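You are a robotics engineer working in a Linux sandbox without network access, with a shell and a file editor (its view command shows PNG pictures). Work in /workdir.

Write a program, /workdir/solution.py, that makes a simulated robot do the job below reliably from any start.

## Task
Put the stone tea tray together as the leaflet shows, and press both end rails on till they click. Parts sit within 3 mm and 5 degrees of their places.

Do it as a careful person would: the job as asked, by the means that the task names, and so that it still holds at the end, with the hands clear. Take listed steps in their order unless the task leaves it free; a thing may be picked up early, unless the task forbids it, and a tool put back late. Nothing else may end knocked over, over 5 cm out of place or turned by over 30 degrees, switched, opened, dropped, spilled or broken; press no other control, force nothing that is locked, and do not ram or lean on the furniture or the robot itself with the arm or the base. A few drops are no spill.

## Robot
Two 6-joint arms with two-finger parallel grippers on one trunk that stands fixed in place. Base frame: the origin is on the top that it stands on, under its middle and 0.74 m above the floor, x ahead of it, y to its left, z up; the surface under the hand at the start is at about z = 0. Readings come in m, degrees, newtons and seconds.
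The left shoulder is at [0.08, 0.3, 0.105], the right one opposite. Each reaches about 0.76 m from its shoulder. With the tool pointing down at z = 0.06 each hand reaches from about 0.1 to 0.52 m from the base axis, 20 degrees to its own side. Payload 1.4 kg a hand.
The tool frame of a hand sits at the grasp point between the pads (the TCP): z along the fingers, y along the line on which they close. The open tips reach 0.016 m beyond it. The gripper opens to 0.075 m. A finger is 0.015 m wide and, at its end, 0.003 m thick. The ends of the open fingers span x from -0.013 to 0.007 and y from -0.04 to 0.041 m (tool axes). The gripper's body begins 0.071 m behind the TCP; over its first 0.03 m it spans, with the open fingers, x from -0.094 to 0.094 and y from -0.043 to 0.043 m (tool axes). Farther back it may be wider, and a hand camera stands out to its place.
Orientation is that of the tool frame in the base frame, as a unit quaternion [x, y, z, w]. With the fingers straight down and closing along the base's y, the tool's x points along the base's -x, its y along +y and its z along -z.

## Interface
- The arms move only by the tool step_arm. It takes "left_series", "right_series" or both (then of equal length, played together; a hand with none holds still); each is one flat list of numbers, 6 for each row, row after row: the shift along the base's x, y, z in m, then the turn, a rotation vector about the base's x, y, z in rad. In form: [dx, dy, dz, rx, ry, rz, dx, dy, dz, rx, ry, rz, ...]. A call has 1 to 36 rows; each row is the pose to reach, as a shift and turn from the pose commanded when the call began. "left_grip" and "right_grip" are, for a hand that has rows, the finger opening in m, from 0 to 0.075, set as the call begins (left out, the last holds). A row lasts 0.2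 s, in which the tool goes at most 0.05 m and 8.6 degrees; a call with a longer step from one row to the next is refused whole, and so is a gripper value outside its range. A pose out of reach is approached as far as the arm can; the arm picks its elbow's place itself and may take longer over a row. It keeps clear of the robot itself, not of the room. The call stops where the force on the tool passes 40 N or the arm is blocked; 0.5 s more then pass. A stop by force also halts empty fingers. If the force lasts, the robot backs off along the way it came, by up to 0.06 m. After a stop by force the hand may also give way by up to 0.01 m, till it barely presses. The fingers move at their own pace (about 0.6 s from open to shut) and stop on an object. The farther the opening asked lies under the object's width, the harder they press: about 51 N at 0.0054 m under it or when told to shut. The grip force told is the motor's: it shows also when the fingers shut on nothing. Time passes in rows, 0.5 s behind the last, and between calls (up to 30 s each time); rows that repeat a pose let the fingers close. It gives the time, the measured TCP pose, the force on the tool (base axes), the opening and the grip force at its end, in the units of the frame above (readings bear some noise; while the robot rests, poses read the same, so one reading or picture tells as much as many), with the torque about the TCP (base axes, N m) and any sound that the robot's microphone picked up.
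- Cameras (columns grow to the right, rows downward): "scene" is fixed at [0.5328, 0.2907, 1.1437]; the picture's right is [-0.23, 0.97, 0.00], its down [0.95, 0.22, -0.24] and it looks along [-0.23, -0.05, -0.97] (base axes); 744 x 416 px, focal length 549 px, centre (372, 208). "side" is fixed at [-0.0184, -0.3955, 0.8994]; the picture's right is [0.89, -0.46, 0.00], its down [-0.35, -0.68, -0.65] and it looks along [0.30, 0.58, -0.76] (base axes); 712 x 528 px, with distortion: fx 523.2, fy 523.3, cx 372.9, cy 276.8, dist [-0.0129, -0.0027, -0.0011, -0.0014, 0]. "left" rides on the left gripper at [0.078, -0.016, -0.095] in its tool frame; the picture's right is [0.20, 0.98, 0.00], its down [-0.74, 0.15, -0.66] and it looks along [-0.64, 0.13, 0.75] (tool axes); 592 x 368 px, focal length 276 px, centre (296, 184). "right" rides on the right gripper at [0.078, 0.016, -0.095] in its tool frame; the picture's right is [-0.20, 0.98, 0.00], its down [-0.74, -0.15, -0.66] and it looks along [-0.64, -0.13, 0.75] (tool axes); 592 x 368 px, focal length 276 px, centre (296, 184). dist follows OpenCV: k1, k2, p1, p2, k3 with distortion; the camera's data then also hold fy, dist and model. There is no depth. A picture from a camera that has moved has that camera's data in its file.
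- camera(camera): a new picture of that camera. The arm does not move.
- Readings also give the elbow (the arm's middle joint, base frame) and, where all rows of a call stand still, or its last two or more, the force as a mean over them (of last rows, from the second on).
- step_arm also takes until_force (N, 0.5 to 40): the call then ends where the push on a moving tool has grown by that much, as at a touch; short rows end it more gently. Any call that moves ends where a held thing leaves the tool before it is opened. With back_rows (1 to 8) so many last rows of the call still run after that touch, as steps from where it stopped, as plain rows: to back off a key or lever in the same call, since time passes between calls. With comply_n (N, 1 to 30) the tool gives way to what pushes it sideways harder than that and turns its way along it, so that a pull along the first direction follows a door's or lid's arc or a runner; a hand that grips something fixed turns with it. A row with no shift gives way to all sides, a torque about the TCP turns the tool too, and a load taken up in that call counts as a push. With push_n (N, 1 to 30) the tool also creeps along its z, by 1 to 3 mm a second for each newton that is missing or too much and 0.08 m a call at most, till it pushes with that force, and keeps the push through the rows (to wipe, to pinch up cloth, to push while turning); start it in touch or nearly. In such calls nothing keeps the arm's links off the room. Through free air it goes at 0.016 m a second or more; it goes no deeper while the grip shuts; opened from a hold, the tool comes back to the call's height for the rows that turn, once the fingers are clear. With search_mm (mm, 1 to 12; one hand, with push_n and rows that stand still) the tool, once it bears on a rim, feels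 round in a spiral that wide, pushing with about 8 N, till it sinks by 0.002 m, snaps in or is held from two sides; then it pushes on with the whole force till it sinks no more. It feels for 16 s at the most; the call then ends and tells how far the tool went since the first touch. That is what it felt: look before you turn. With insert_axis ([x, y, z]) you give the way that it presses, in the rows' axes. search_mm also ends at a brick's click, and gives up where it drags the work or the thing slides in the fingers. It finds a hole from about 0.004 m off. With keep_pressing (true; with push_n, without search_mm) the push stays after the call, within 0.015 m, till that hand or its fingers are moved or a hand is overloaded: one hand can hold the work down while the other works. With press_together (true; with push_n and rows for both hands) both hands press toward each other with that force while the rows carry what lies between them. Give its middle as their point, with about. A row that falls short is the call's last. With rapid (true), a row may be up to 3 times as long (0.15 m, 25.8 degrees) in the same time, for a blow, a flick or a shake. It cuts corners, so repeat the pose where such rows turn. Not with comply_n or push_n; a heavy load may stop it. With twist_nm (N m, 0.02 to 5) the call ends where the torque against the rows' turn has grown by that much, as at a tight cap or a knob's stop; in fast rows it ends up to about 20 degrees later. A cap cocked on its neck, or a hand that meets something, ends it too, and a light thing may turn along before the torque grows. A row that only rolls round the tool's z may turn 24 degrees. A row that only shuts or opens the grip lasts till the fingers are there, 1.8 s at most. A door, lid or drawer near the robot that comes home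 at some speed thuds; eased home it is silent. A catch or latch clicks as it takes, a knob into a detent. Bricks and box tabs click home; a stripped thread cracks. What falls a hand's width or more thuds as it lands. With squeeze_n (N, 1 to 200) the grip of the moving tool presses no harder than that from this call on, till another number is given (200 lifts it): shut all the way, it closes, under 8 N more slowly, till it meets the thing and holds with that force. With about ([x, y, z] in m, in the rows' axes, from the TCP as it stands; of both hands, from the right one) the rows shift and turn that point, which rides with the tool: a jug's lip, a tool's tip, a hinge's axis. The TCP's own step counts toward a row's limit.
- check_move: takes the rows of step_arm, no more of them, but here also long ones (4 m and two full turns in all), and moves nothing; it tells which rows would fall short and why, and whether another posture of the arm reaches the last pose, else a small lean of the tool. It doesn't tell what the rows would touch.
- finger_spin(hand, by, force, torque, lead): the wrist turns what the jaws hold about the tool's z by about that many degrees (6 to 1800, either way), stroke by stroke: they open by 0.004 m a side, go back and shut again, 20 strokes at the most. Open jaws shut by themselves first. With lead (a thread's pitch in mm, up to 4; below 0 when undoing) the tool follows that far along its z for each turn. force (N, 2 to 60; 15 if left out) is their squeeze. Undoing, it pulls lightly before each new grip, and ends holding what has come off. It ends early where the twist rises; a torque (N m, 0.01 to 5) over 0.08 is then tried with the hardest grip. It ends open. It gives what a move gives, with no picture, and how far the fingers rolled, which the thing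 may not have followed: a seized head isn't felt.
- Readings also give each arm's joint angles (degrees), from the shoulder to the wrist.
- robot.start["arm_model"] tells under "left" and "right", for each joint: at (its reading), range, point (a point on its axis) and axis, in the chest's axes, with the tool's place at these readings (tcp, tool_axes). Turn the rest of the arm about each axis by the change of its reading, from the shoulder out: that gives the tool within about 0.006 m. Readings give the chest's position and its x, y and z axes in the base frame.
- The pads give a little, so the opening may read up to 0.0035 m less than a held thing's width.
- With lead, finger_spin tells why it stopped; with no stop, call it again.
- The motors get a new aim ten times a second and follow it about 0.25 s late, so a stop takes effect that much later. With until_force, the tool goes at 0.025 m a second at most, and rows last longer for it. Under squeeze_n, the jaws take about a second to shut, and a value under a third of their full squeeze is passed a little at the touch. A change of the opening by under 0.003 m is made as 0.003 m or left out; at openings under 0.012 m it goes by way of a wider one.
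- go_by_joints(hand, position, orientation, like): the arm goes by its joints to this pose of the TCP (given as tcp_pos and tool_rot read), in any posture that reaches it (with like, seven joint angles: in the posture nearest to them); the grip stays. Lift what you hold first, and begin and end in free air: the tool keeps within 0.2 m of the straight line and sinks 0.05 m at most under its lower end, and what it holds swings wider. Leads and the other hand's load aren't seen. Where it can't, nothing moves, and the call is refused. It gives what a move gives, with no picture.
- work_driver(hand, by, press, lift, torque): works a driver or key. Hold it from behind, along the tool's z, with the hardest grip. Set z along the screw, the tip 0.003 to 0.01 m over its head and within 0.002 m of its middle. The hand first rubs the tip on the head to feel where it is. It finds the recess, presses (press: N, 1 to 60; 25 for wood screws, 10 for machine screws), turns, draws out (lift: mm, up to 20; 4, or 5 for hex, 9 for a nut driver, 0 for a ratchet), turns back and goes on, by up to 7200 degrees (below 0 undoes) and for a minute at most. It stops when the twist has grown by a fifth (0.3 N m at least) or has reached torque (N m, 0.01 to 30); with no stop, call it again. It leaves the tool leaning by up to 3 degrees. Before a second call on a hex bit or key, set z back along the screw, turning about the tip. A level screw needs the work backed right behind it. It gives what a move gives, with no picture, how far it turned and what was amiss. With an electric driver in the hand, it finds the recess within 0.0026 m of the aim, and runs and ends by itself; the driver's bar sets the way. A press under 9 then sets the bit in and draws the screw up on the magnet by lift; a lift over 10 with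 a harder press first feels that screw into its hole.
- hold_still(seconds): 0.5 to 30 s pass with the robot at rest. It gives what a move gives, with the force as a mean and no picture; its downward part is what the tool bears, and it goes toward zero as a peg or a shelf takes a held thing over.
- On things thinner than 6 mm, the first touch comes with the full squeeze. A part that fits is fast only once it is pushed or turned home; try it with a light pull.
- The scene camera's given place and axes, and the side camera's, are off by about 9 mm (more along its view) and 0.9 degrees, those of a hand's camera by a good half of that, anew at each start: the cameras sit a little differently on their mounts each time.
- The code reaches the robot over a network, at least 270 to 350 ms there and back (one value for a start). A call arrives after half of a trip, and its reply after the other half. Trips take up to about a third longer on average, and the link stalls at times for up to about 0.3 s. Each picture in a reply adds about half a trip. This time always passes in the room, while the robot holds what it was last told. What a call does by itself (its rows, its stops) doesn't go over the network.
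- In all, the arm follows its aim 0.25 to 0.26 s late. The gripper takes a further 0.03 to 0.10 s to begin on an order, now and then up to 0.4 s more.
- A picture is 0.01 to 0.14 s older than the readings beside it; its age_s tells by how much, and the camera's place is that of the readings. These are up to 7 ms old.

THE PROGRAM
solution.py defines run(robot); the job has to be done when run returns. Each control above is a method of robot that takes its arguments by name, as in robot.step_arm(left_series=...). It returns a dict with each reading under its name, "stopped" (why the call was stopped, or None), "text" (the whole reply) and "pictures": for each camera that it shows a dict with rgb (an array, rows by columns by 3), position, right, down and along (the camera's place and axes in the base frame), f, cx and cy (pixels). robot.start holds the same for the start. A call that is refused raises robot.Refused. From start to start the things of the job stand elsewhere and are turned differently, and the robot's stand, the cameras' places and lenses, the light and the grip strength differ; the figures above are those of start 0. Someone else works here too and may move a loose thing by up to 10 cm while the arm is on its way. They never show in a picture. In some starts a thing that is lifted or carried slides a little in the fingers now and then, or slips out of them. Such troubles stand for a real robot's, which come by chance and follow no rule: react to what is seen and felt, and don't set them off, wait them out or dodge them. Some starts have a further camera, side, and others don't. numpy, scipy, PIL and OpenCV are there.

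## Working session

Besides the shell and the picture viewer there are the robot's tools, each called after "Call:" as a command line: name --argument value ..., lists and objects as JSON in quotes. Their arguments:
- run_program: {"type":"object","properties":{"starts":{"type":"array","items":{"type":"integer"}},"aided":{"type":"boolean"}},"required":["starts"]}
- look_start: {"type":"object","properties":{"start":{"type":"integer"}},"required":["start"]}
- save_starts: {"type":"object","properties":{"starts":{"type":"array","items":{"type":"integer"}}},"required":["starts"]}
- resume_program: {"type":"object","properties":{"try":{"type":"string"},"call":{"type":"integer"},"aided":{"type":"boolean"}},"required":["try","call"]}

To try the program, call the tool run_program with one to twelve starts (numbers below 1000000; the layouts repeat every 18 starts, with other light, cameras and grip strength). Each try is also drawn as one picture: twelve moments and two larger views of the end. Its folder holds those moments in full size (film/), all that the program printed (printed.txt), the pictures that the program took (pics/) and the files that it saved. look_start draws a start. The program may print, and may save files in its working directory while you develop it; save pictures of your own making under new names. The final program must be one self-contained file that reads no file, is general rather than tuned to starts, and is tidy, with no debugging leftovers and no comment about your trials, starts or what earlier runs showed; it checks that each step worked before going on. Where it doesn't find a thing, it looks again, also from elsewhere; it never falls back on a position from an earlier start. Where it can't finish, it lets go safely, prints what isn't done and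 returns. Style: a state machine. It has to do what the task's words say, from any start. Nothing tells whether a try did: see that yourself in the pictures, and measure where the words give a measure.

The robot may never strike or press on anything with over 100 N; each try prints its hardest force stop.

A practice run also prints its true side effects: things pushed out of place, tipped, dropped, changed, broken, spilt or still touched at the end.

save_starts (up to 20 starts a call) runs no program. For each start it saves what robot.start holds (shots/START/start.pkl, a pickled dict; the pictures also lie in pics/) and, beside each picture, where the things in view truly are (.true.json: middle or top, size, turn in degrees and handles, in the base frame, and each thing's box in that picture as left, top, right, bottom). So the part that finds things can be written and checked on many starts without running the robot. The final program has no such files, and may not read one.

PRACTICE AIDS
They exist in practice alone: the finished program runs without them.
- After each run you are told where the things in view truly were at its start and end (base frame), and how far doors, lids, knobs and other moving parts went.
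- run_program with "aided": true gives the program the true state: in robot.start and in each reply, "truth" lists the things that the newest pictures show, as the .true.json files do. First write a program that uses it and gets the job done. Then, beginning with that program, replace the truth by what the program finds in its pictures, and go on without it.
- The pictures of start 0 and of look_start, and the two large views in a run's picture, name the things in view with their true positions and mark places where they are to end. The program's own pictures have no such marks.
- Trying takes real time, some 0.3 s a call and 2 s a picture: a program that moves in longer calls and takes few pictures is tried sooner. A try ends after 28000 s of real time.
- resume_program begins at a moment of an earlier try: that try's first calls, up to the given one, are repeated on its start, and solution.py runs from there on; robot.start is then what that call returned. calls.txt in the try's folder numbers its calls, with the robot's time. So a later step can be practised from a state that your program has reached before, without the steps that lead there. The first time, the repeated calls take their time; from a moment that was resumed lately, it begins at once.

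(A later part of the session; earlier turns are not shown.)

```bash
cd /workdir && cat src/d_survey* src/e_arm*
```

```text
# ---------------------------------------------------------------- finding things on the table

Plate = namedtuple("Plate", "image seen")
PLATE_ORIGIN, PLATE_STEP, PLATE_SIZE = np.array([-0.06, -0.95]), 2.5 * MM, (350, 760)


class Sighting:
    """A thing as a fixed camera saw it; its place follows what is learnt about that camera."""

    def __init__(self, kind, T, score=1.0, camera=None, to_camera=np.eye(4)):
        self.kind, self.score, self.camera = kind, score, camera
        self.seen, self.height = to_camera @ T, T[2, 3]

    @property
    def pose(self):
        if self.camera is None:
            return self.seen
        T, eye = self.camera.world @ self.seen, self.camera.world[:3, 3]
        return pose(eye + (T[:3, 3] - eye) * (self.height - eye[2]) / (T[2, 3] - eye[2])) @ turn("z", heading(T))


def plate_points():
    return PLATE_ORIGIN + PLATE_STEP * np.stack(np.meshgrid(*map(np.arange, PLATE_SIZE), indexing="ij"), -1)


def flatten(views, height):
    """The level plane at a height, as a camera's views show it where the robot leaves it free."""
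    points = np.concatenate([plate_points(), np.full((*PLATE_SIZE, 1), height)], -1)
    total, count = np.zeros((*PLATE_SIZE, 3), np.float32), np.zeros(PLATE_SIZE, np.float32)
    for view in views:
        local = apply(inverse(view.camera.world), points)
        pixels = view.project(local)
        seen = view.shows(pixels, 1) & (local[..., 2] > 0.05)
        total += view.sample(pixels) * seen[..., None]
        count += seen
    return Plate(total / np.maximum(count, 1)[..., None], count > 0)


def strip(x0, x1, y, count):
    return np.column_stack([np.linspace(x0, x1, count), np.full(count, y)]) * MM


def ring(x, y, count):
    """Points round a rectangle, leaving out its corners."""
    along, across = (strip(20 - a, a - 20, b, count) for a, b in ((x, y), (y, x)))
    return np.vstack([along, -along, across[:, ::-1], -across[:, ::-1]])


class Overview:
    """Colour cues in the views of one camera, and templates that find the things in them."""

    def __init__(self, views):
        self.low, self.high = flatten(views, 0.012), flatten(views, 0.05)
        self.source, self.eye = (views[0].camera, inverse(views[0].camera.world)), views[0].camera.world[:3, 3]
        bare, self.table_colour = self.bare_table()
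        self.cues = {**self.colour_cues(self.low), "stone": self.colour_cues(self.high)["stone"]}
        _, labels, stats, _ = cv2.connectedComponentsWithStats(cv2.morphologyEx(bare, cv2.MORPH_OPEN, np.ones((7, 7))))
        large = np.flatnonzero(stats[1:, cv2.CC_STAT_AREA] > 0.15 * stats[1:, cv2.CC_STAT_AREA].max(initial=0)) + 1
        if not len(large):
            raise Setback("the table is not in sight")
        self.top = np.zeros(PLATE_SIZE, np.uint8)
        cv2.fillConvexPoly(self.top, cv2.convexHull(cv2.findNonZero(np.isin(labels, large).astype(np.uint8))), 1)
        self.open = cv2.erode(self.top, np.ones((3, 3))).astype(np.float32)
        for foot in ((0, 0, 0.02), (0.06, 0.3, 0), (0.06, -0.3, 0)):
            self.claim(pose(foot), -np.array([0.04, 0.1 if foot[1] else 0.04, 0]), np.array([0.04, 0.1 if foot[1] else 0.04, 0]), 0)

    def bare_table(self):
        """Where the table is bare, and its colour everywhere, as light and soft shadows shade it."""
        x, y = plate_points().transpose(2, 0, 1)
        logs = np.log(self.low.image + 1)
        tints = cv2.blur(np.diff(logs, axis=-1), (3, 3))
        ahead = self.low.seen & (x > 0.05) & (x < 0.5) & (np.abs(y) < 0.45)
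        samples = tints[ahead][::7]
        crowd = [(np.abs(samples - tint).max(1) < 0.06).sum() for tint in samples[::20]]
        bare = self.low.seen & (np.abs(tints - samples[::20][np.argmax(crowd)]).max(-1) < 0.09)
        level = np.median(logs[bare & ahead], axis=0)
        bare &= logs[..., 0] > level[0] - 1
        for _ in range(3):
            for radius, trust in ((51, 1e-3), (21, 0.05)):
                near = [cv2.blur(cv2.blur(field.astype(np.float32), (radius, radius)), (radius, radius))
                        for field in (logs * bare[..., None], bare)]
                level = (near[0] + trust * level) / (near[1][..., None] + trust)
            bare = self.low.seen & (np.abs(tints - np.diff(level, axis=-1)).max(-1) < 0.06) & (np.abs(logs - level)[..., 0] < 0.25)
        return bare.astype(np.uint8), np.exp(level)

    def colour_cues(self, plate):
        red, green, blue = ((plate.image + 1) / self.table_colour).transpose(2, 0, 1)
        hue = np.log(green / red)
        grey = ((hue - 0.12) / 0.12).clip(0, 1)
        pale = np.minimum(green - 1, 2.5 * (green - blue)).clip(-0.05, 0.6)
        too_light = np.maximum(pale - 0.12, green - 1.4).clip(0)
        cues = {"table": ((0.17 - hue) / 0.07).clip(0, 1) * ((red - 0.3) / 0.15).clip(0, 1),
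                "pale": pale,
                "dark": (0.5 * (0.85 - red).clip(0) + hue.clip(-0.1, 0.25) - 3 * too_light).clip(-0.02),
                "stone": grey * ((0.85 - red) / 0.15).clip(0, 1),
                "white": grey * ((np.minimum(green, blue) - 0.9) / 0.4).clip(0, 1) * ((blue / green - 0.85) / 0.1).clip(0, 1)}
        return {name: np.where(plate.seen, cue, np.nan).astype(np.float32) for name, cue in cues.items()}

    @staticmethod
    def cells(places, points):
        """Plate coordinates of template points, for rows of x, y and heading."""
        cos, sin = np.cos(places[:, 2:] * DEG), np.sin(places[:, 2:] * DEG)
        x = places[:, :1] + cos * points[:, 0] - sin * points[:, 1] - PLATE_ORIGIN[0]
        y = places[:, 1:2] + sin * points[:, 0] + cos * points[:, 1] - PLATE_ORIGIN[1]
        return (y / PLATE_STEP).astype(np.float32), (x / PLATE_STEP).astype(np.float32)

    def read(self, cue, places, points):
        image = self.cues[cue] if isinstance(cue, str) else cue
        return cv2.remap(image, *self.cells(places, points), cv2.INTER_LINEAR,
                         borderMode=cv2.BORDER_CONSTANT, borderValue=np.nan)

    def share(self, cue, places, points, unseen=0.4):
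        return np.nan_to_num(self.read(cue, places, points), nan=unseen).mean(1)

    def bar_score(self, places, cue, length, width):
        """How well a bar stands out from both its flanks along its length, and not beyond."""
        beyond = length / 2 + np.array([8, 15, 22])
        stations = np.concatenate([np.linspace(5 - length / 2, length / 2 - 5, 16), beyond, -beyond])
        one, other, *flanks, free = (
            self.read(image, places, np.column_stack([stations, np.full(len(stations), y)]) * MM)
            for image, y in ((cue, 5 - width / 2), (cue, width / 2 - 5), (cue, -width / 2 - 8), (cue, width / 2 + 8), (self.open, 0)))
        ridge = (np.minimum(one, other) - np.fmax(*flanks).clip(0)) / (np.maximum(one, other) + 0.06)
        ridge = np.nan_to_num(1.3 * ridge.clip(-0.15) * free, nan=0.25)
        return 0.8 * ridge[:, :16].mean(1) + 0.2 * ridge[:, [0, 15]].mean(1) - 0.6 * ridge[:, 16:].clip(0).mean(1)

    def score(self, kind, places):
        if kind is TRAY:
            return (self.share("stone", places, ring(128, 95, 8)) + 0.3 * self.share("stone", places, ring(132, 99, 8))
                    - 0.3 * self.share("stone", places, ring(141, 108, 8)) - 0.7 * self.share("stone", places, ring(165, 132, 8)))
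        if kind is PAN:
            floor = self.share("white", places, np.vstack([ring(95, 62, 6), ring(55, 30, 3)]))
            return (floor - self.share("table", places, ring(112, 79, 8)) - 0.7 * self.share("white", places, ring(126, 93, 8))
                    - 0.4 * self.share("white", places, strip(-18, 18, 0, 5)) + 0.3 * self.share("table", places, ring(126, 93, 8)))
        length, width = (kind.shape.high - kind.shape.low)[:2] / MM
        return self.bar_score(places, "pale" if kind.shape.colour is YELLOW else "dark", length, width)

    def leaflet_score(self, places):
        """The leaflet's white foot, with no white before it or beyond its ends."""
        foot = self.share("white", places, np.vstack([strip(-200, 200, y, 14)[:, ::-1] for y in (4, 9)]))
        before = self.share("white", places, np.vstack([strip(-200, 200, y, 14)[:, ::-1] for y in (-6, -14)]))
        beside = self.share("white", places, np.vstack([strip(220, 250, 6, 3)[:, ::-1] * (1, s) for s in SIGNS]))
        facing = np.cos((places[:, 2] - np.arctan2(places[:, 1], places[:, 0] + 0.5) / DEG) * DEG) > 0.7
        return (foot - before - 0.3 * beside) * facing

    def best_places(self, score, seeds, spacing, angles, count):
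        """Local maxima of a template's score, from starting points on a grid."""
        centres = plate_points()[::spacing, ::spacing][seeds[::spacing, ::spacing]]
        if not len(centres):
            return []
        rough = np.array([score(np.column_stack([centres, np.full(len(centres), a)])) for a in angles])
        places, values = np.column_stack([centres, angles[rough.argmax(0)]]), rough.max(0)
        random, found = np.random.default_rng(0), []
        while len(found) < count and values.max() > 0.1:
            place = start = places[values.argmax()]
            for scale in (2, 1, 0.5, 0.3):
                steps = random.normal(size=(300, 3)) * (5 * MM, 2 * MM, 1) * scale
                steps[:, :2] = steps[:, :2] @ turn("z", place[2])[:2, :2].T
                tries = np.vstack([place, place + steps])
                place = tries[score(tries).argmax()]
            found.append((score(place[None])[0], place))
            offsets = (places[:, :2] - start[:2]) @ turn("z", place[2])[:2, :2]
            values[(np.abs(offsets) < (0.06, 0.012)).all(1)] = 0
        return sorted(found, key=lambda entry: -entry[0])

    def claim(self, T, low, high, margin):
        """Takes the patch that a thing covers out of the search for others."""
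        corners = apply(T, list(itertools.product(*zip(low - margin, high + margin))))
        corners = self.eye + (corners - self.eye) * ((0.012 - self.eye[2]) / (corners[:, 2] - self.eye[2]))[:, None]
        cells = ((corners[:, :2] - PLATE_ORIGIN) / PLATE_STEP).round().astype(np.int32)
        cv2.fillConvexPoly(self.open, cv2.convexHull(np.ascontiguousarray(cells[:, ::-1])), 0)

    def sighting(self, kind, value, place):
        """Moves a find from the plane that it was made in to the height of the thing's top."""
        plane, top = (0.05, 0.054) if kind is TRAY else (0.012, kind.rest + kind.shape.high[2] - 3 * MM)
        centre = self.eye[:2] + (place[:2] - self.eye[:2]) * (top - self.eye[2]) / (plane - self.eye[2])
        return Sighting(kind, shift(*centre, kind.rest) @ turn("z", place[2]), value, *self.source)

    def find_leaflet(self):
        seeds = (self.cues["white"] > 0.5) & (cv2.dilate(self.top, np.ones((9, 9))) > 0) & (plate_points()[..., 0] > 0.3)
        for value, place in self.best_places(self.leaflet_score, seeds, 3, np.arange(-60.0, 61, 3), 3)[:1]:
            if value > 0.45:
                T = shift(*place[:2]) @ turn("z", place[2])
                self.claim(T, np.array([0, -0.21, 0]), np.array([0.3, 0.21, 0.02]), 0.01)
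                return Sighting(LEAFLET, T, value, *self.source)
        return None

    def find(self, kinds, limit, counts):
        """The best places for things of these kinds, none of them on the patch of another."""
        finds = []
        for kind in kinds:
            seeds, spacing, step = self.open > 0, 4, 6.0
            if kind not in (TRAY, PAN):
                cue = np.nan_to_num(self.cues["pale" if kind.shape.colour is YELLOW else "dark"])
                seeds, spacing, step = seeds & (cv2.GaussianBlur(cue, (0, 0), 1) > 0.05), 2, 3.0
            finds += [(value, place, kind) for value, place in self.best_places(
                lambda places: self.score(kind, places), seeds, spacing, np.arange(0, 180, step), 2 * counts[kind] + 2)]
        sightings = []
        for value, place, kind in sorted(finds, key=lambda entry: -entry[0]):
            free = self.share(self.open, place[None], strip(-50, 50, 0, 9), 0)[0]
            if value > limit and free > 0.6 and sum(s.kind is kind for s in sightings) < counts[kind]:
                sightings.append(self.sighting(kind, value, place))
                self.claim(sightings[-1].pose, kind.shape.low, kind.shape.high, 3 * MM)
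        return sightings


# ---------------------------------------------------------------- moving an arm

class Setback(Exception):
    """A step did not work; the message tells what was seen or felt."""


class Arm:
    """Moves one arm along paths of joint angles, and takes its hand camera's pictures."""
    FRICTION = np.array([0.22, 0.6, 0.4, 0.2, 0.38, 0.2])
    SAG = np.array([0, 0.12, 0, 0, 0, 0])
    WIDE_OPEN = 0.075

    def __init__(self, robot, estimate, hand):
        self.robot, self.hand, self.base = robot, hand, arm_base(hand)
        self.reply = robot.start
        self.tool = Tool(estimate, hand, self.joints())
        self.camera = Frame(estimate, camera_mount(hand), spread(3, 3, 6, 0.35, 0.35, 0.35), self.tool)
        self.aim, self.aim_known, self.clicked = self.tool.q, False, False

    @property
    def gap(self):
        return self.reply[self.hand + "_finger_gap"]

    def joints(self):
        """The joint readings, with their rounding evened out by the reading of the TCP."""
        side, read = SIDE[self.hand], self.reply[self.hand + "_joint angles"]
        q = np.array([-side * read[0], read[1], read[3], read[4], side * (read[5] - 90), side * read[6]], float)
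        frames = links(self.base, q)
        J = np.cross(frames[range(6), :3, JOINT_AXES], frames[6, :3, 3] - frames[:6, :3, 3]).T * DEG
        miss = self.reply[self.hand + "_tcp_pos"] - frames[6, :3, 3]
        return q + np.linalg.solve(J.T @ J + np.eye(6) / 600 ** 2, J.T @ miss)

    def note(self, reply, path):
        """Takes in a reply, and works out from the commanded path where the backlash lies."""
        q, slack = self.tool.q, self.tool.slack
        self.reply = reply
        self.clicked |= any(sound in str(reply.get("heard")) for sound in ("click", "snap"))
        for aim in path:
            dragged = np.clip(q, aim + self.SAG - self.FRICTION, aim + self.SAG + self.FRICTION)
            q, slack = dragged, np.clip(slack + (dragged - q) / 0.14, -1, 1)
        reached = self.joints()
        self.tool.moved_to(reached, slack if np.abs(path[-1] - path[0]).max() > 3 else None)
        self.aim = path[-1]
        if reply["stopped"] or any("out of reach" in key for key in reply):
            self.aim, self.aim_known = reached, False

    def series(self, path):
        """The rows that lead through a path, counted from the commanded pose."""
        start, poses = links(self.base, self.aim)[6], [links(self.base, q)[6] for q in path]
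        rows = [np.concatenate([T[:3, 3] - start[:3, 3], log(T @ inverse(start))[3:]]) for T in poses]
        return {self.hand + "_series": np.ravel(rows).tolist()}

    def clears_itself(self, q):
        """Asks the robot whether the arm has room for a pose near its shoulder, and a little more."""
        if np.linalg.norm((links(self.base, q)[6] - self.base)[:2, 3]) > 0.21:
            return True
        path = np.linspace(self.aim, q + (0, -1, 1, 0, 0, 0), 9)[1:]
        return "body" not in self.robot.check_move(**self.series(path))["text"]

    def play(self, path, **options):
        """Commands one row for each set of joint angles; gives the reason of a stop, if any."""
        path = [q for a, b in zip([self.aim, *path], path) for q in steps(self.base, a, b, 0.044)]
        for first in range(0, len(path), 36):
            part = path[first:first + 36]
            reply = self.robot.step_arm(**self.series(part), **options)
            self.note(reply, [self.aim, *part])
            if reply["stopped"]:
                return reply["stopped"]
        return None

    def follow(self, path, **options):
        stopped = self.play(path, **options)
        if stopped:
            raise Setback(f"the {self.hand} arm was stopped: {stopped}")

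    def drag(self, start, goal):
        """The extra command that overcomes the friction of the joints that have to move."""
        return np.sign(goal - start) * self.FRICTION * (np.abs(goal - start) > 0.08)

    def landing(self, goal, drag):
        return [goal - self.SAG + share * drag for share in (1, 1, 0.5, 0)]

    def glide(self, goal, step=6 * MM, **options):
        """A short, exact move."""
        start = self.tool.q
        drag = self.drag(start, goal)
        goal = np.where(drag == 0, start, goal - self.tool.errors[2] * (np.sign(drag) - self.tool.slack))
        self.follow([*(steps(self.base, start, goal, step) - self.SAG + drag), *self.landing(goal, drag)], **options)

    def trace(self, goals):
        """Follows a fine path that turns often, making up for friction and backlash at each turn."""
        ways = np.diff([self.tool.q, *goals], axis=0).clip(-0.05, 0.05) / 0.05
        path = goals - self.SAG + ways * self.FRICTION - self.tool.errors[2] * (ways - self.tool.slack)
        self.follow([*path, goals[-1] - self.SAG])

    def travel(self, corners, **options):
        """A long move through free air, by way of the given joint angles."""
        fine = densify([self.aim + self.SAG, *corners], 2.0)
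        way = np.cumsum([0] + [stride(self.base, a, b, 0.03) + 1e-6 for a, b in zip(fine, fine[1:])])
        count = int(way[-1]) + 4
        speed = np.minimum(np.minimum(np.arange(count) + 1, count - np.arange(count)), 3)
        marks = np.cumsum(speed) / speed.sum() * way[-1]
        path = np.column_stack([np.interp(marks, way, column) for column in fine.T]) - self.SAG
        self.follow([*path, *self.landing(fine[-1], self.drag(fine[max(-4, -len(fine))], fine[-1]))], **options)
        if not self.aim_known:
            self.fix_aim()

    def fix_aim(self):
        """Sets the commanded pose outright, since rows only count from it."""
        T = links(self.base, self.aim)[6]
        try:
            reply = self.robot.go_by_joints(hand=self.hand, position=T[:3, 3].tolist(),
                                            orientation=Rotation.from_matrix(T[:3, :3]).as_quat().tolist())
        except self.robot.Refused:
            return
        self.aim_known = True
        self.note(reply, [self.aim])

    def relax(self):
        """Takes away what the arm presses with."""
        self.follow([*steps(self.base, self.aim, self.tool.q - self.SAG, 0.012)])

    def opening(self, gap):
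        return {self.hand + "_grip": float(min(gap, self.WIDE_OPEN))}

    def grip(self, gap):
        self.play([self.aim], **self.opening(gap))

    def look(self):
        return View(self.robot.camera(camera=self.hand)["pictures"][self.hand], self.camera)

    def hide_fingers(self, view):
        to_camera = inverse(self.camera.local)
        view.hide(apply(to_camera, PALM * MM), 3)
        for solid, side in itertools.product(FINGER_SOLIDS, SIGNS):
            view.hide(apply(to_camera, (solid * MM + (0, self.gap / 2, 0)) * (1, side, 1)), 3)
        return view

    def hide_from(self, view):
        """Masks this arm in the picture of a fixed camera."""
        to_camera, cube = inverse(view.camera.world), np.array(list(itertools.product(SIGNS, repeat=3)))
        joints = [self.base[:3, 3] * (1, 1, 0), *self.tool.frames[1:5, :3, 3]]
        for a, b, radius in zip(joints, joints[1:], (0.03, 0.035, 0.045, 0.04)):
            view.hide(apply(to_camera, np.vstack([a + radius * cube, b + radius * cube])), 2)
        for box in (((-0.09, 0.015), (-0.065, 0.065), (-0.17, 0.016)), ((0, 0.11), (-0.035, 0.035), (-0.13, -0.08))):
            view.hide(apply(to_camera @ self.tool.world, list(itertools.product(*box))), 2)


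def stride(base, start, goal, step):
    """How many rows of this length a move between two sets of joint angles takes."""
    change = log(inverse(links(base, start)[6]) @ links(base, goal)[6])
    return max(np.linalg.norm(change[:3]), np.linalg.norm(change[3:]) * 0.31, np.abs(goal - start).max() * 0.004) / step


def steps(base, start, goal, step):
    return np.linspace(start, goal, 2 + int(stride(base, start, goal, step)))[1:]


def densify(corners, step):
    path = [corners[0]]
    for a, b in zip(corners, corners[1:]):
        path += list(np.linspace(a, b, 2 + int(np.abs(b - a).max() / step))[1:])
```

```bash
cd /workdir && cat src/f_plan* src/g_senses*
```

```text
# ---------------------------------------------------------------- planning

Plan = namedtuple("Plan", "cost arm hold pick target")
LEAFLET_LEAN = 36
FIXTURES = np.array([[(-1, -1, -1), (1, 1, -0.002)], [(0, 0, 0), (0, 0, 1.2)],
                     [(0.06, 0.3, 0), (0.06, 0.3, 0.11)], [(0.06, -0.3, 0), (0.06, -0.3, 0.11)]])
FIXTURE_RADII = (0, 0.04, 0.054, 0.054)
GRIPPER_BODY = np.array([*itertools.product((-90, -55, -20, 15), (-45, 0, 45), (-66, -100)),
                         *itertools.product((-80, -10), (-35, 35), (-140, -180)),
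                         *itertools.product((70, 106), (-36, 0, 36), (-89, -125))]) * MM
FINGER_LEVELS = ((16, 3.1, -8), (6, 4.3, -13), (-12, 7.5, -29), (-24, 12.6, -40), (-35, 17.2, -50), (-56, 27, -70))
FINGER_SKIN = np.array([(x, y, z) for z, y, back in FINGER_LEVELS for x in np.linspace(back, 6, 4)]) * MM
LINK_RADIUS = 0.045
CRUISE = 0.12
ROOM = 2.5
EASY = 4.0
PEG = 11 * MM
MARGIN = 11 * MM


def skin(shape):
    """Points along the edges of a shape's outer box."""
    counts = np.ceil((shape.high - shape.low) / 0.02).astype(int) + 1
    points = np.array(list(itertools.product(*map(np.linspace, shape.low, shape.high, counts))))
    return points[((points == shape.low) | (points == shape.high)).sum(1) >= 2]


def hand_points(gap):
    fingers = FINGER_SKIN + (0, gap / 2, 0)
    return np.vstack([fingers, fingers * (1, -1, 1), GRIPPER_BODY])


def hold_pose(kind, offset, end, lean):
    """The tool in the frame of a part that it holds, offset towards the end that its camera is over."""
    height = kind.grip.depth + 7 * MM * abs(np.sin(lean * DEG))
    return turn("z", end) @ shift(-offset, 0, height) @ turn("y", -lean) @ DOWN @ shift(z=-16 * MM)


def rolled(kind, roll):
    """Tips the hand over a part's long axis; the closing fingers then set the part straight."""
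    rise = (kind.grip.width / 2 + 8 * MM) * abs(np.sin(roll * DEG))
    return shift(z=kind.grip.depth + rise) @ turn("x", roll) @ shift(z=-kind.grip.depth)


def reach(arm, T):
    q = arm.tool.readings_for(T)
    return q if joint_room(q) > ROOM else None


def raised(arm, T, height, radius=1.0):
    """Joint angles above a tool pose, drawn in to a radius and leaning as much as they must."""
    outward = T[:2, 3] - arm.base[:2, 3]
    bearing = turn("z", np.arctan2(outward[1], outward[0]) / DEG)
    centre = arm.base[:2, 3] + outward * np.clip(radius / np.linalg.norm(outward), 0, 1)
    for lean in range(0, 46, 3):
        tilt = bearing @ turn("y", -lean) @ bearing.T
        q = arm.tool.readings_for(shift(*centre, max(height, T[2, 3])) @ tilt @ pose(rotation=T[:3, :3]))
        if q is not None and q[3] < JOINT_MAX[3] - ROOM and q[3] > JOINT_MIN[3] + ROOM:
            return q.clip(JOINT_MIN + ROOM, JOINT_MAX - ROOM)
    return None


class Planner:
    """Finds grasps, viewpoints and routes among obstacles, each a pose and its boxes."""

    def __init__(self, obstacles):
        obstacles = [(np.eye(4), FIXTURES), *obstacles]
        self.into = np.array([inverse(T) for T, boxes in obstacles for _ in boxes])
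        self.boxes = np.concatenate([boxes for _, boxes in obstacles])
        self.radii = np.pad(FIXTURE_RADII, (0, len(self.boxes) - len(FIXTURES)))[:, None]

    def distance(self, points, first=0):
        local = points @ self.into[first:, :3, :3].transpose(0, 2, 1) + self.into[first:, None, :3, 3]
        outside = np.maximum(self.boxes[first:, :1] - local, local - self.boxes[first:, 1:]).clip(0)
        return (np.sqrt(np.square(outside).sum(-1)) - self.radii[first:]).min(0)

    def clearance(self, arm, path, points):
        """Least distance of the forearm and of points that ride with the tool from all obstacles."""
        frames = np.array([links(arm.tool.base.local, q + arm.tool.errors[0]) for q in path])
        carried = points @ frames[:, 6, :3, :3].transpose(0, 2, 1) + frames[:, None, 6, :3, 3]
        forearm = np.linspace(frames[:, 2, :3, 3], frames[:, 3, :3, 3], 5)
        return min(self.distance(carried.reshape(-1, 3)).min(), self.distance(forearm.reshape(-1, 3)).min() - LINK_RADIUS)

    def route(self, arm, goal, gap, load):
        """Corners of a clear way to the goal: straight if it is near, else over the top."""
        points, start = np.vstack([hand_points(gap), *load]), arm.tool.q
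        here, there = arm.tool.world, arm.tool.at(goal)
        options = [[start, goal]] if stride(arm.base, start, goal, 0.15) < 1 else []
        for height, radius in ((CRUISE, 1), (CRUISE + 0.02, 0.36), (0.17, 0.3), (0.2, 0.24), (0.25, 0.3)):
            options.append([raised(arm, here, CRUISE), raised(arm, here, height, radius),
                            raised(arm, there, height, radius), raised(arm, there, CRUISE)])
        best, widest = None, 1 * MM
        for corners in options:
            if all(q is not None for q in corners):
                margin = self.clearance(arm, densify(corners, 4), points)
                if margin > max(3 * MM, min(0.022, self.clearance(arm, [corners[0], corners[-1]], points) - 2 * MM)):
                    return [*corners, goal]
                if margin > widest:
                    best, widest = [*corners, goal], margin
        if best is None:
            raise Setback(f"the {arm.hand} arm has no clear way")
        return best

    def strain(self, arm, T, gap, rise):
        """What it costs to work at a tool pose and to rise from it; infinite if it can't be done."""
        q, above = reach(arm, T), reach(arm, shift(z=rise) @ T)
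        if q is None or above is None or raised(arm, T, CRUISE) is None:
            return np.inf
        tips = self.distance(apply(T, hand_points(gap)[:2 * len(FINGER_SKIN)]), 1).min()
        body = self.clearance(arm, [q], GRIPPER_BODY)
        if tips < 0.5 * MM or body < 6 * MM or not arm.clears_itself(q):
            return np.inf
        return (max(0, 1 - tips / (5 * MM)) + 3 * max(0, 1 - body / 0.02)
                + max(0, 1 - min(joint_room(q), joint_room(above)) / 8) + (q[5] / 150) ** 2)

    def picks(self, arm, kind, source):
        """The ways to take a part where it lies, as (cost, hold, tool pose in the part's frame)."""
        for offset, end, lean in itertools.product(kind.grip.offsets, (0, 180), (0, 8, -10, 16, -20, 24, -30, 32)):
            hold = hold_pose(kind, offset, end, lean)
            for roll in (0, 6, -6, 12, -12):
                pick = rolled(kind, roll) @ hold
                cost = self.strain(arm, source @ pick, kind.grip.width + MARGIN, 0.025)
                if cost < np.inf:
                    cost += (lean / (10 if lean > 0 else 16)) ** 2 + abs(roll) / 3 + kind.grip.offsets.index(offset)
                    yield cost, hold, pick
                    break

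    def transfer(self, arm, kind, picks, target, rise, care=0):
        """The cheapest of some picks that also sets the part down at a target, either way round;
        `care` weighs how much a leaning hand hinders that."""
        best = Plan(np.inf, arm, None, None, None)
        for cost, hold, pick in sorted(picks, key=lambda entry: entry[0]):
            for turned in (target, target @ turn("z", 180)):
                if cost < best.cost:
                    total = cost + care * 66 * (1 + hold[2, 2]) + self.strain(arm, turned @ hold, kind.grip.width, rise)
                    best = Plan(total, arm, hold, pick, turned) if total < best.cost else best
        return best

    def relay(self, offers, kind, taker, seat):
        """A move to a free spot on the table, from which another arm or a better grasp does the rest;
        `offers` holds the picks of each arm."""
        outline, best = skin(kind.shape), Plan(np.inf, None, None, None, None)
        grid = itertools.product(np.arange(0.14, 0.53, 0.025), np.arange(-0.55, 0.56, 0.025), range(0, 180, 15))
        spots = np.array([shift(x, y, min(kind.rest, PEG)) @ turn("z", angle) for x, y, angle in grid])
        for arm, picks in offers.items():
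            picks = sorted(picks, key=lambda entry: entry[0])[:6]
            far = np.array([np.linalg.norm(spots[:, :2, 3] - a.base[:2, 3], axis=1) for a in (arm, taker)])
            order, tries = np.argsort(np.abs(far - 0.3).max(0)), 60
            for spot in spots[order]:
                if not picks or not tries or best.cost < picks[0][0] + 1:
                    break
                if self.distance(apply(spot, outline), 1).min() > 0.02:
                    tries -= 1
                    first = self.transfer(arm, kind, picks, spot, 0.03)
                    if first.cost < best.cost:
                        rest = self.transfer(taker, kind, self.picks(taker, kind, spot), seat, kind.fit.entry).cost
                        if rest < EASY and first.cost + rest < best.cost:
                            best = first._replace(cost=first.cost + rest)
        return best

    def viewpoints(self, arm, shape, T, margin):
        """Joint angles from which the hand camera shows a shape, as (worth, angles), best first."""
        points, found = apply(T, skin(shape)), []
        top = apply(T, (0, 0, shape.high[2]))
        for yaw, back, height, lean in itertools.product(range(0, 360, 30), (0, 0.04, 0.08, 0.15, 0.24, 0.33),
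                                                        (0.08, 0.12), (-15, 0, 15)):
            tool = pose(top) @ turn("z", heading(T) + yaw) @ shift(-back, 0, height) @ turn("y", -lean) @ DOWN
            q = solve_joints(arm.tool.base.local, tool)
            if joint_room(q) > 8:
                seen = apply(inverse(tool @ arm.camera.local), points)
                slope = seen[:, :2] / seen[:, 2:].clip(1e-3)
                inside = (np.abs(slope[:, 0]) < 1) & (np.abs(slope[:, 1]) < 0.62)
                sharpness = (tool @ arm.camera.local)[2, 3] - top[2]
                worth = inside.mean() ** 2 * (sharpness / np.square(seen).sum(1)).mean() ** 0.5
                found.append((worth, q - arm.tool.errors[0]))
        found = sorted(found, key=lambda entry: -entry[0])[:80]
        return [(worth, q) for worth, q in found
                if worth > 0.3 and self.clearance(arm, [q], hand_points(Arm.WIDE_OPEN)) > margin]


# ---------------------------------------------------------------- what is known of the table

Place = namedtuple("Place", "kind seat")
FREE = np.inf
STILL = spread()


def merit(match):
    if match is None:
        return 0.0
    return match.quality if match.ends is None else 0.75 * match.quality + 0.25 * match.ends


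class Senses:
    """What is known of the table, and how pictures add to it."""

    def __init__(self, robot):
        self.robot, self.filter = robot, Filter()
        self.arms = [Arm(robot, self.filter, hand) for hand in SIDE]
        self.overhead = Frame(self.filter, picture_pose(robot.start["pictures"]["scene"]), spread(7, 7, 12, 0.9, 0.9, 0.9))
        self.tray, self.part = (Frame(self.filter, np.eye(4), STILL) for _ in range(2))
        self.kind = self.leaflet = None
        self.tray_known = False
        self.loose, self.seated = [], []

    @property
    def holder(self):
        return next((arm for arm in self.arms if self.part.parent is arm.tool), None)

    def tray_things(self):
        return [(self.tray.world, TRAY)] + [(self.tray.world @ seat, kind) for kind, seat in self.seated]

    def planner(self, with_part=False):
        things = [(thing.pose, thing.kind) for thing in self.loose] + self.tray_things()
        things += [(self.leaflet.pose @ turn("y", LEAFLET_LEAN), LEAFLET)] if self.leaflet else []
        things += [(self.part.world, self.kind)] if with_part and self.kind else []
        return Planner([(T, kind.shape.boxes) for T, kind in things])

    def adopt(self, frame, sighting):
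        """Sets a frame to a sighting, tied to the camera that made it."""
        rest = spread(z=2, roll=3, pitch=0.7) if sighting.kind is RAIL else spread(z=0.5, roll=0.15, pitch=0.15)
        if sighting.camera is None:
            frame.reset(sighting.pose, rest + spread(4, 4, yaw=2))
            return
        frame.reset(sighting.pose, rest + spread(150, 150, yaw=20))
        x, y, z = (inverse(frame.world) @ sighting.camera.world)[:3, 3]
        rows = np.array([[1, 0, -x / z, 0, 0, 0], [0, 1, -y / z, 0, 0, 0], [0, 0, 0, 0, 0, 1]])
        self.filter.update(rows / [[5 * MM], [3.5 * MM], [1.5 * DEG]] @ frame.against(sighting.camera), np.zeros(3))

    def measure(self, view, frame, shape, doubts, blockers=(), on_table=True, enough=0.55, good=0.9, news=True):
        """Matches a shape in a view. Each doubt is a way in which the thing may have moved; it is
        tried while the match is not good, and believed where it explains the picture clearly better.
        A view that is no news counts only if it shows such a move."""
        J, to_camera = frame.against(view.camera), inverse(view.camera.world)
        blockers = [(to_camera @ T, kind.shape.boxes) for T, kind in blockers]
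        best = believed = None
        for doubt in doubts:
            if merit(best) < good:
                cov = J @ self.filter.cov @ J.T + covariance(doubt)
                match = Matcher(view, shape, to_camera @ frame.world, cov, blockers, on_table).run()
                if merit(match) > merit(best) + 0.08:
                    best, believed = match, doubt
        if merit(best) < enough:
            return None
        if news or believed is not doubts[0]:
            frame.loosen(believed)
            self.filter.update(best.rows @ J, best.residual)
        return best

    def look(self, arm):
        """A picture from the hand; open fingers in it tell how the camera sits on the gripper."""
        view = arm.look()
        if arm.gap > 0.07:
            J = adjoint(inverse(arm.tool.world)) @ (arm.tool.jacobian() - arm.camera.jacobian())
            match = Matcher(view, finger_shape(arm.gap), inverse(arm.camera.local), J @ self.filter.cov @ J.T).run()
            if match and match.quality > 0.45 and self.filter.surprise(match.rows @ J / 2, match.residual / 2) < 16:
                self.filter.update(match.rows @ J / 2, match.residual / 2)
        return arm.hide_fingers(view)

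    def see_tray(self, view, doubts=(STILL, spread(4, 4, yaw=1.5), spread(35, 35, yaw=8))):
        blockers = self.tray_things()[1:] + ([(self.part.world, self.kind)] if self.kind else [])
        blockers += [(self.leaflet.pose @ turn("y", LEAFLET_LEAN), LEAFLET)] if self.leaflet else []
        return self.measure(view, self.tray, TRAY.shape, doubts, blockers, enough=0.5, good=0.85)

    def see_part(self, view, doubts, **limits):
        return self.measure(view, self.part, self.kind.shape, doubts, self.tray_things(), self.part.parent is None, **limits)

    def see_held(self, view, news):
        """Looks whether the part has slid or swivelled between the fingers."""
        pads = adjoint(pose(apply(inverse(self.part.local), (0, 0, 13 * MM))))
        slides = (STILL, pads * spread(1, 0, 1, 0, 0.5), pads * spread(3, 0, 3, 0, 3), pads * spread(8, 0, 4, 0, 10))
        return self.see_part(view, slides, enough=0.45, good=0.75, news=news)

    def look_from_above(self):
        view = View(self.robot.camera(camera="scene")["pictures"]["scene"], self.overhead)
        for arm in self.arms:
            arm.hide_from(view)
        return view

    def missing(self, kind):
        """How many parts of a kind are neither seated nor being worked on."""
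        return len(kind.seats) - sum(place.kind is kind for place in self.seated) - (self.kind is kind)

    def survey(self):
        """Finds all that lies about in a picture of the scene camera."""
        view = self.look_from_above()
        if not (self.tray_known and self.see_tray(view)):
            self.tray_known = False
            for sighting in Overview([view]).find([TRAY], 0.3, {TRAY: 1}):
                self.adopt(self.tray, sighting)
                self.tray_known = self.see_tray(view, [STILL]) is not None
        if not self.tray_known:
            raise Setback("the tray is not in sight")
        overview = Overview([view])
        self.leaflet = overview.find_leaflet() or self.leaflet
        overview.claim(self.tray.world, TRAY.shape.low, TRAY.shape.high, 3 * MM)
        counts = {BLOCK: 2, **{kind: self.missing(kind) for kind in LEAFLET_STEPS}}
        self.loose = []
        for kinds, limit in (([PAN], 0.5), ([BEARER, PALE_SLAT], 0.45), ([RAIL, DARK_SLAT], 0.35), ([BLOCK], 0.7)):
            self.loose += overview.find([kind for kind in kinds if counts[kind]], limit, counts)
```

```bash
cd /workdir && cat src/h_job*
```

```text
# ---------------------------------------------------------------- the job

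DRAWN_IN = np.array([0, -15.7, 96.3, 84.4, 0, 0])
PARKED = (np.array([140, 25, 57, 82, 0, 0]), np.array([100, -15.7, 96.3, 84.4, 0, 0]))


def ends_of(shape):
    return np.array([(shape.low[0], 0, 0), (shape.high[0], 0, 0)])


class Assembly(Senses):
    """The state machine. Each state is a method that does one step, checks it and returns the
    next state; a `Setback` in any of them leads to `recover`."""
    PATIENCE = 12

    def __init__(self, robot):
        super().__init__(robot)
        self.todo = [Place(kind, seat) for kind in LEAFLET_STEPS for seat in kind.seats]
        self.calibrated, self.plan, self.relayed = [], None, False
        self.setbacks = self.tries = 0

    def run(self):
        state = self.take_stock
        while state:
            try:
                state = state()
            except (Setback, self.robot.Refused) as trouble:
                state = self.retry(self.recover, trouble)

    def retry(self, state, reason):
        print(f"Setback: {reason}.")
        self.setbacks += 1
        return state if self.setbacks < self.PATIENCE else self.give_up

    # ---- moves and checks that the states share

    @property
    def fitter(self):
        return min(self.arms, key=lambda arm: np.linalg.norm((self.tray.world - arm.base)[:2, 3]))

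    def go(self, arm, goal, gap=None):
        if goal is None:
            raise Setback(f"the {arm.hand} arm can't reach there")
        load = [apply(self.part.local, skin(self.kind.shape))] if self.holder is arm else []
        corners = self.planner(with_part=not load).route(arm, goal, arm.gap if gap is None else gap, load)
        arm.travel(corners, **({} if gap is None else arm.opening(gap)))

    @staticmethod
    def joints_for(arm, T):
        goal = arm.tool.readings_for(T)
        if joint_room(goal) < -1.5:
            raise Setback(f"the {arm.hand} arm can't reach there")
        return goal

    def glide(self, arm, T, **options):
        arm.glide(self.joints_for(arm, T), **options)

    def rise(self, arm, height):
        arm.glide(raised(arm, arm.tool.world, arm.tool.world[2, 3] + height))

    def park(self, arm, where=PARKED[0]):
        goal = where * (SIDE[arm.hand], 1, 1, 1, 1, 1)
        if np.abs(arm.tool.q - goal).max() > 3:
            swings = [DRAWN_IN + (swing, 0, 0, 0, 0, 0) for swing in (arm.tool.q[0], 100 * SIDE[arm.hand])]
            arm.travel([raised(arm, arm.tool.world, CRUISE), *swings, goal])

    def view_of(self, arm, shape, T, near, skip=0):
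        """Goes where the hand camera shows a shape well, not far from the given joint angles."""
        views = self.planner(with_part=True).viewpoints(arm, shape, T, 0.025)
        views.sort(key=lambda view: -view[0] / (1 + np.abs(view[1] - near).max() / 150))
        if not views:
            raise Setback(f"the {arm.hand} hand has no place to look from")
        self.go(arm, views[skip % len(views)][1], Arm.WIDE_OPEN)
        return self.look(arm)

    def gripping(self, arm):
        return abs(arm.gap - self.kind.grip.width + 1 * MM) < 2.5 * MM

    def check_grip(self, arm):
        if not self.gripping(arm):
            raise Setback(f"the fingers read {arm.gap / MM:.0f} mm, so they don't hold the {self.kind.name}")

    def over_target(self, height):
        """The pose of the part at a height above the place that it is bound for."""
        return (np.eye(4) if self.relayed else self.tray.world) @ shift(z=height) @ self.plan.target

    def holding(self, height):
        return self.over_target(height) @ inverse(self.part.local)

    def height_left(self):
        """How far the held part still is above its place, at the fingers."""
        return self.plan.arm.tool.world[2, 3] - self.holding(0)[2, 3]

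    def let_go(self, arm, parent):
        arm.relax()
        self.part.attach(parent)
        arm.grip(self.kind.grip.width + 8 * MM)
        self.rise(arm, 0.03)

    def make_plan(self):
        """Chooses the arm and the grasp, and a spot on the way if the part has to change hands."""
        (kind, seat), fitter, planner = self.todo[0], self.fitter, self.planner()
        offers = {arm: list(planner.picks(arm, kind, self.part.world)) for arm in self.arms}
        plans = [planner.transfer(arm, kind, offers[arm], self.tray.world @ seat, kind.fit.entry + 0.01, 1) for arm in offers]
        plan = min((plan._replace(cost=plan.cost + 8 * (plan.arm is not fitter)) for plan in plans), key=lambda plan: plan.cost)
        self.relayed = False
        if plan.cost > (1e3 if kind is RAIL else 6):
            relay = planner.relay(offers, kind, fitter, self.tray.world @ seat)
            if relay.cost + 5 < plan.cost:
                plan, self.relayed = relay, True
        if plan.cost == np.inf:
            raise Setback(f"neither hand can bring the {kind.name} to the tray")
        self.plan = plan if self.relayed else plan._replace(target=inverse(self.tray.world) @ plan.target)

    def hover(self, height, tolerance, first=False):
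        """Looks and corrects till the held part is at a height straight above its seat."""
        arm, ends = self.plan.arm, ends_of(self.kind.shape)
        for attempt in range(4):
            self.check_grip(arm)
            view, news = self.look(arm), first and not attempt
            self.see_held(view, news)
            if not self.see_tray(view) and news and not self.see_tray(self.look_from_above()):
                return False
            miss = np.abs(apply(self.part.world, ends) - apply(self.over_target(height), ends)).max(0)
            if np.hypot(*miss[:2]) < tolerance and miss[2] < 3 * MM:
                break
            self.glide(arm, self.holding(height))
        return True

    def feel_in(self, before, stroke):
        """Makes one stroke, the wider the more often it has failed; tells whether the part followed."""
        arm, lead = self.plan.arm, np.copysign(1, self.plan.hold[0, 3])
        end, goals = lead * (self.kind.shape.high[0] - 7 * MM), []
        widths, periods = np.transpose([stroke.along, stroke.across, stroke.about])
        for row, (low, high, outward) in enumerate(np.linspace(before.goal, stroke.goal, stroke.rows + 1) * MM):
            along, across, about = (0.75 + 0.25 * self.tries) * widths * np.sin(2 * np.pi * row / periods)
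            T = shift(end + lead * outward, 0, low) @ exp(spread(along, across, yaw=about))
            T = self.over_target(0) @ T @ turn("y", (high - low) / (2 * end) / DEG) @ shift(-end) @ inverse(self.part.local)
            goals.append(self.joints_for(arm, T))
        arm.trace(np.vstack([steps(arm.base, arm.tool.q, goals[0], 4 * MM), *goals[1:]]))
        return arm.tool.world[2, 3] - T[2, 3] < 4.5 * MM

    # ---- the states

    def take_stock(self):
        """Clears the scene camera's view and finds the tray and all that lies about."""
        for arm in self.arms:
            self.park(arm, PARKED[self.setbacks % 4 == 3])
        self.survey()
        if self.holder:
            return self.put_down if self.relayed else self.align
        return self.inspect if self.kind else self.choose

    def calibrate(self):
        """Learns an arm's errors from views of the tray."""
        arm, used, seen = self.plan.arm, [], 0
        towards = self.tray.world[:2, 3] - arm.base[:2, 3]
        goal = solve_joints(arm.base, arm.base @ turn("z", np.arctan2(towards[1], towards[0]) / DEG) @ shift(0.22, 0, 0.06) @ DOWN)
        while seen < 7 and len(used) < 12:
            self.go(arm, goal, Arm.WIDE_OPEN)
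            used.append(goal)
            seen += self.see_tray(self.look(arm), [STILL]) is not None
            views = self.planner().viewpoints(arm, TRAY.shape, self.tray.world, 0.035 if seen else 0.06)
            novelty = [worth * np.linalg.norm((np.array(used) - q) * (1, 1, 1, 2, 2, 0.5), axis=1).min() for worth, q in views]
            goal = views[np.argmax(novelty)][1] if views else goal + (8, 0, 0, 0, 0, 0)
        if seen < 3:
            raise Setback(f"the {arm.hand} hand's camera doesn't find the tray")
        self.calibrated.append(arm)
        return self.choose

    def choose(self):
        """Plans the leaflet's next step with the part that is easiest for it."""
        self.kind = None
        if not self.todo:
            return self.finish
        kind, fitter = self.todo[0].kind, self.fitter
        if fitter not in self.calibrated:
            self.plan = Plan(0, fitter, None, None, None)
            return self.calibrate
        things = [thing for thing in self.loose if thing.kind is kind]
        if not things:
            raise Setback(f"no {kind.name} is in sight")
        thing = min(things, key=lambda thing: np.linalg.norm((thing.pose - fitter.base)[:2, 3]) - 0.5 * min(thing.score, 0.6))
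        self.loose.remove(thing)
        self.adopt(self.part, thing)
        self.make_plan()
        if self.plan.arm not in self.calibrated:
            self.loose.append(thing)
            self.park(fitter)
            return self.calibrate
        self.kind = kind
        return self.approach

    def approach(self):
        """Looks at the part from close by, and sets the open fingers round it."""
        arm, grip = self.plan.arm, self.kind.grip
        for other in self.arms:
            if other is not arm:
                self.park(other)
        near = self.joints_for(arm, self.part.world @ self.plan.pick)
        view = self.view_of(arm, self.kind.shape, self.part.world, near, 5 * (self.setbacks // 2))
        if not self.see_part(view, (STILL, spread(12, 6, yaw=4))):
            raise Setback(f"the {self.kind.name} is not where it was seen")
        above = shift(z=self.kind.shape.high[2] - grip.depth + 0.012)
        self.go(arm, arm.tool.readings_for(above @ self.part.world @ self.plan.pick), grip.width + MARGIN)
        for lift, tolerance in ((above, 3 * MM), (np.eye(4), 2.5 * MM)):
            for attempt in range(4):
                if attempt or lift is not above:
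                    self.glide(arm, lift @ self.part.world @ self.plan.pick)
                if not self.see_part(self.look(arm), (STILL, spread(8, 3, yaw=2)), enough=0.45, good=0.8):
                    raise Setback(f"the {self.kind.name} is not under the hand")
                miss = np.linalg.norm((lift @ self.part.world @ self.plan.pick - arm.tool.world)[:3, 3])
                if miss < tolerance:
                    break
            if miss > 2 * tolerance:
                raise Setback(f"the hand stays {miss / MM:.0f} mm from its place at the {self.kind.name}")
        return self.grasp

    def grasp(self):
        """Shuts the fingers, which centre the part between them, and lifts it."""
        arm, tipped = self.plan.arm, not np.allclose(self.plan.pick, self.plan.hold)
        in_tray = self.part.parent is self.tray
        self.part.attach(arm.tool)
        arm.grip(0)
        self.check_grip(arm)
        self.part.loosen(spread(0.6, 10, 2 if tipped else 0.5, 20, 0.3, 10))
        for _ in range(2):
            self.part.pin(inverse(self.plan.hold), spread(FREE, 0.4, FREE, 0.7, FREE, 0.3))
        self.rise(arm, 0.025 + in_tray * self.kind.fit.entry)
        self.check_grip(arm)
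        self.tries = 0
        return self.set_aside if self.relayed else self.align

    def put_down(self):
        """Finds a free spot for the held part, so that it can be taken anew."""
        arm, hold = self.holder, inverse(self.part.local)
        plan = self.planner().relay({arm: [(0, hold, hold)]}, self.kind, self.fitter, self.tray.world @ self.todo[0].seat)
        if plan.cost == np.inf:
            raise Setback(f"there is no free spot for the {self.kind.name}")
        self.plan, self.relayed = plan, True
        return self.set_aside

    def set_aside(self):
        """Lays the part on the free spot from which it is taken again."""
        arm = self.plan.arm
        self.go(arm, arm.tool.readings_for(self.holding(0.03)))
        self.check_grip(arm)
        self.see_held(self.look(arm), True)
        self.glide(arm, self.holding(-3 * MM))
        if self.height_left() > 7 * MM:
            raise Setback(f"the {self.kind.name} stays {self.height_left() / MM:.0f} mm above the table")
        self.let_go(arm, None)
        T = self.part.world
        self.loose.append(Sighting(self.kind, shift(*T[:2, 3], self.plan.target[2, 3]) @ turn("z", heading(T))))
        return self.choose

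    def align(self):
        """Brings the part over its seat."""
        arm, entry = self.plan.arm, self.kind.fit.entry
        room = min(joint_room(arm.tool.readings_for(self.holding(height))) for height in (0, entry + 7 * MM))
        self.tries += 1
        if room < 0.5 or self.tries > 3:
            return self.retry(self.put_down, f"the {self.kind.name} doesn't go in with this grasp")
        self.go(arm, raised(arm, self.holding(entry), self.holding(entry + 0.02)[2, 3]))
        if not self.hover(entry + 7 * MM, 2.5 * MM, first=True):
            return self.retry(self.take_stock, "the tray is not where it was seen")
        return self.insert

    def insert(self):
        """Feels the part into its seat and lets go of it there."""
        arm, fit = self.plan.arm, self.kind.fit
        if all(self.feel_in(*pair) for pair in zip(fit.strokes, fit.strokes[1:])):
            if self.kind is PAN:
                self.hover(4 * MM, 1 * MM)
            self.glide(arm, self.holding(-4 * MM), step=4 * MM)
        self.tray.loosen(spread(0.3, 0.3, yaw=0.07))
        self.check_grip(arm)
        height = self.height_left()
        if height > 5.5 * MM:
            arm.relax()
            self.rise(arm, fit.entry + 0.02 - min(height, fit.entry))
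            return self.retry(self.align, f"the {self.kind.name} stays {height / MM:.0f} mm above its seat")
        self.let_go(arm, self.tray)
        return self.inspect

    def inspect(self):
        """Looks whether the part sits in its place."""
        arm, fit, ends = self.plan.arm, self.kind.fit, ends_of(self.kind.shape)
        seat, play = shift(z=fit.rest) @ self.plan.target, 0.4 + fit.play / MM / 2
        self.part.reset(seat, spread(play, play, 0.4, 0.5, 0.15, play / 3), self.tray)
        for skip in (0, 7, 20):
            view = self.view_of(arm, self.kind.shape, self.part.world, arm.tool.q, skip + self.setbacks)
            if not self.see_tray(view):
                continue
            if self.see_part(view, (STILL, spread(3, 2, 6, 1.5, 3, 1), spread(6, 8, 10, 3, 5, 4)), enough=0.5, good=0.72):
                break
        else:
            self.kind = None
            raise Setback(f"the {self.todo[0].kind.name} is not seen in its seat")
        miss = apply(self.part.local, ends) - apply(seat, ends)
        if np.linalg.norm(miss.mean(0)[:2]) > 2.3 * MM or miss[:, 2].max() > 3 * MM:
            return self.retry(self.take_again, f"the {self.kind.name} lies {np.abs(miss).max() / MM:.0f} mm off its seat")
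        return self.press if self.kind is RAIL else self.tick_off

    def take_again(self):
        self.make_plan()
        return self.approach

    def press(self):
        """Presses the middle of a rail down with shut fingers till it clicks."""
        arm, planner, spot = self.plan.arm, self.planner(), self.over_target(self.kind.shape.high[2])
        tools = [spot @ turn("z", yaw) @ turn("y", -lean) @ DOWN @ shift(z=-16 * MM)
                 for lean in (0, 8, 16, 24) for yaw in range(0, 360, 30)]
        T = min(tools, key=lambda T: planner.strain(arm, T, 0, 0.03) + 66 * (1 + T[2, 2]))
        self.go(arm, arm.tool.readings_for(shift(z=0.02) @ T), 0)
        for depth in (0.045, 0.075):
            if not arm.clicked:
                arm.play([*steps(arm.base, arm.aim, self.joints_for(arm, shift(z=-depth) @ T), 6 * MM)])
        arm.relax()
        self.rise(arm, 0.03)
        return self.tick_off if arm.clicked else self.retry(self.inspect, "the rail did not click")

    def tick_off(self):
        self.seated.append(self.todo.pop(0))
        self.setbacks = self.plan.arm.clicked = 0
        return self.choose

    def recover(self):
        """Takes the hands out of the work, and gives up a part that they no longer hold."""
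        arm = self.holder
        if arm and not self.gripping(arm):
            self.part.attach(None)
            arm.grip(arm.gap + 8 * MM)
        if self.part.parent is None:
            self.kind = None
        for arm in self.arms:
            if arm.tool.world[2, 3] < CRUISE - 0.02:
                arm.relax()
                self.rise(arm, 0.03)
        return self.take_stock

    def finish(self):
        for arm in self.arms:
            self.park(arm)
        print("The tea tray is put together.")

    def give_up(self):
        """Lays down what is held, if there is a place for it, and tells what is left to do."""
        try:
            if self.holder:
                self.put_down()()
            for arm in self.arms:
                self.park(arm)
        except (Setback, self.robot.Refused) as trouble:
            print(f"Setback: {trouble}.")
        print("Not done:", ", ".join(kind.name for kind, _ in self.todo))


def run(robot):
    Assembly(robot).run()
```

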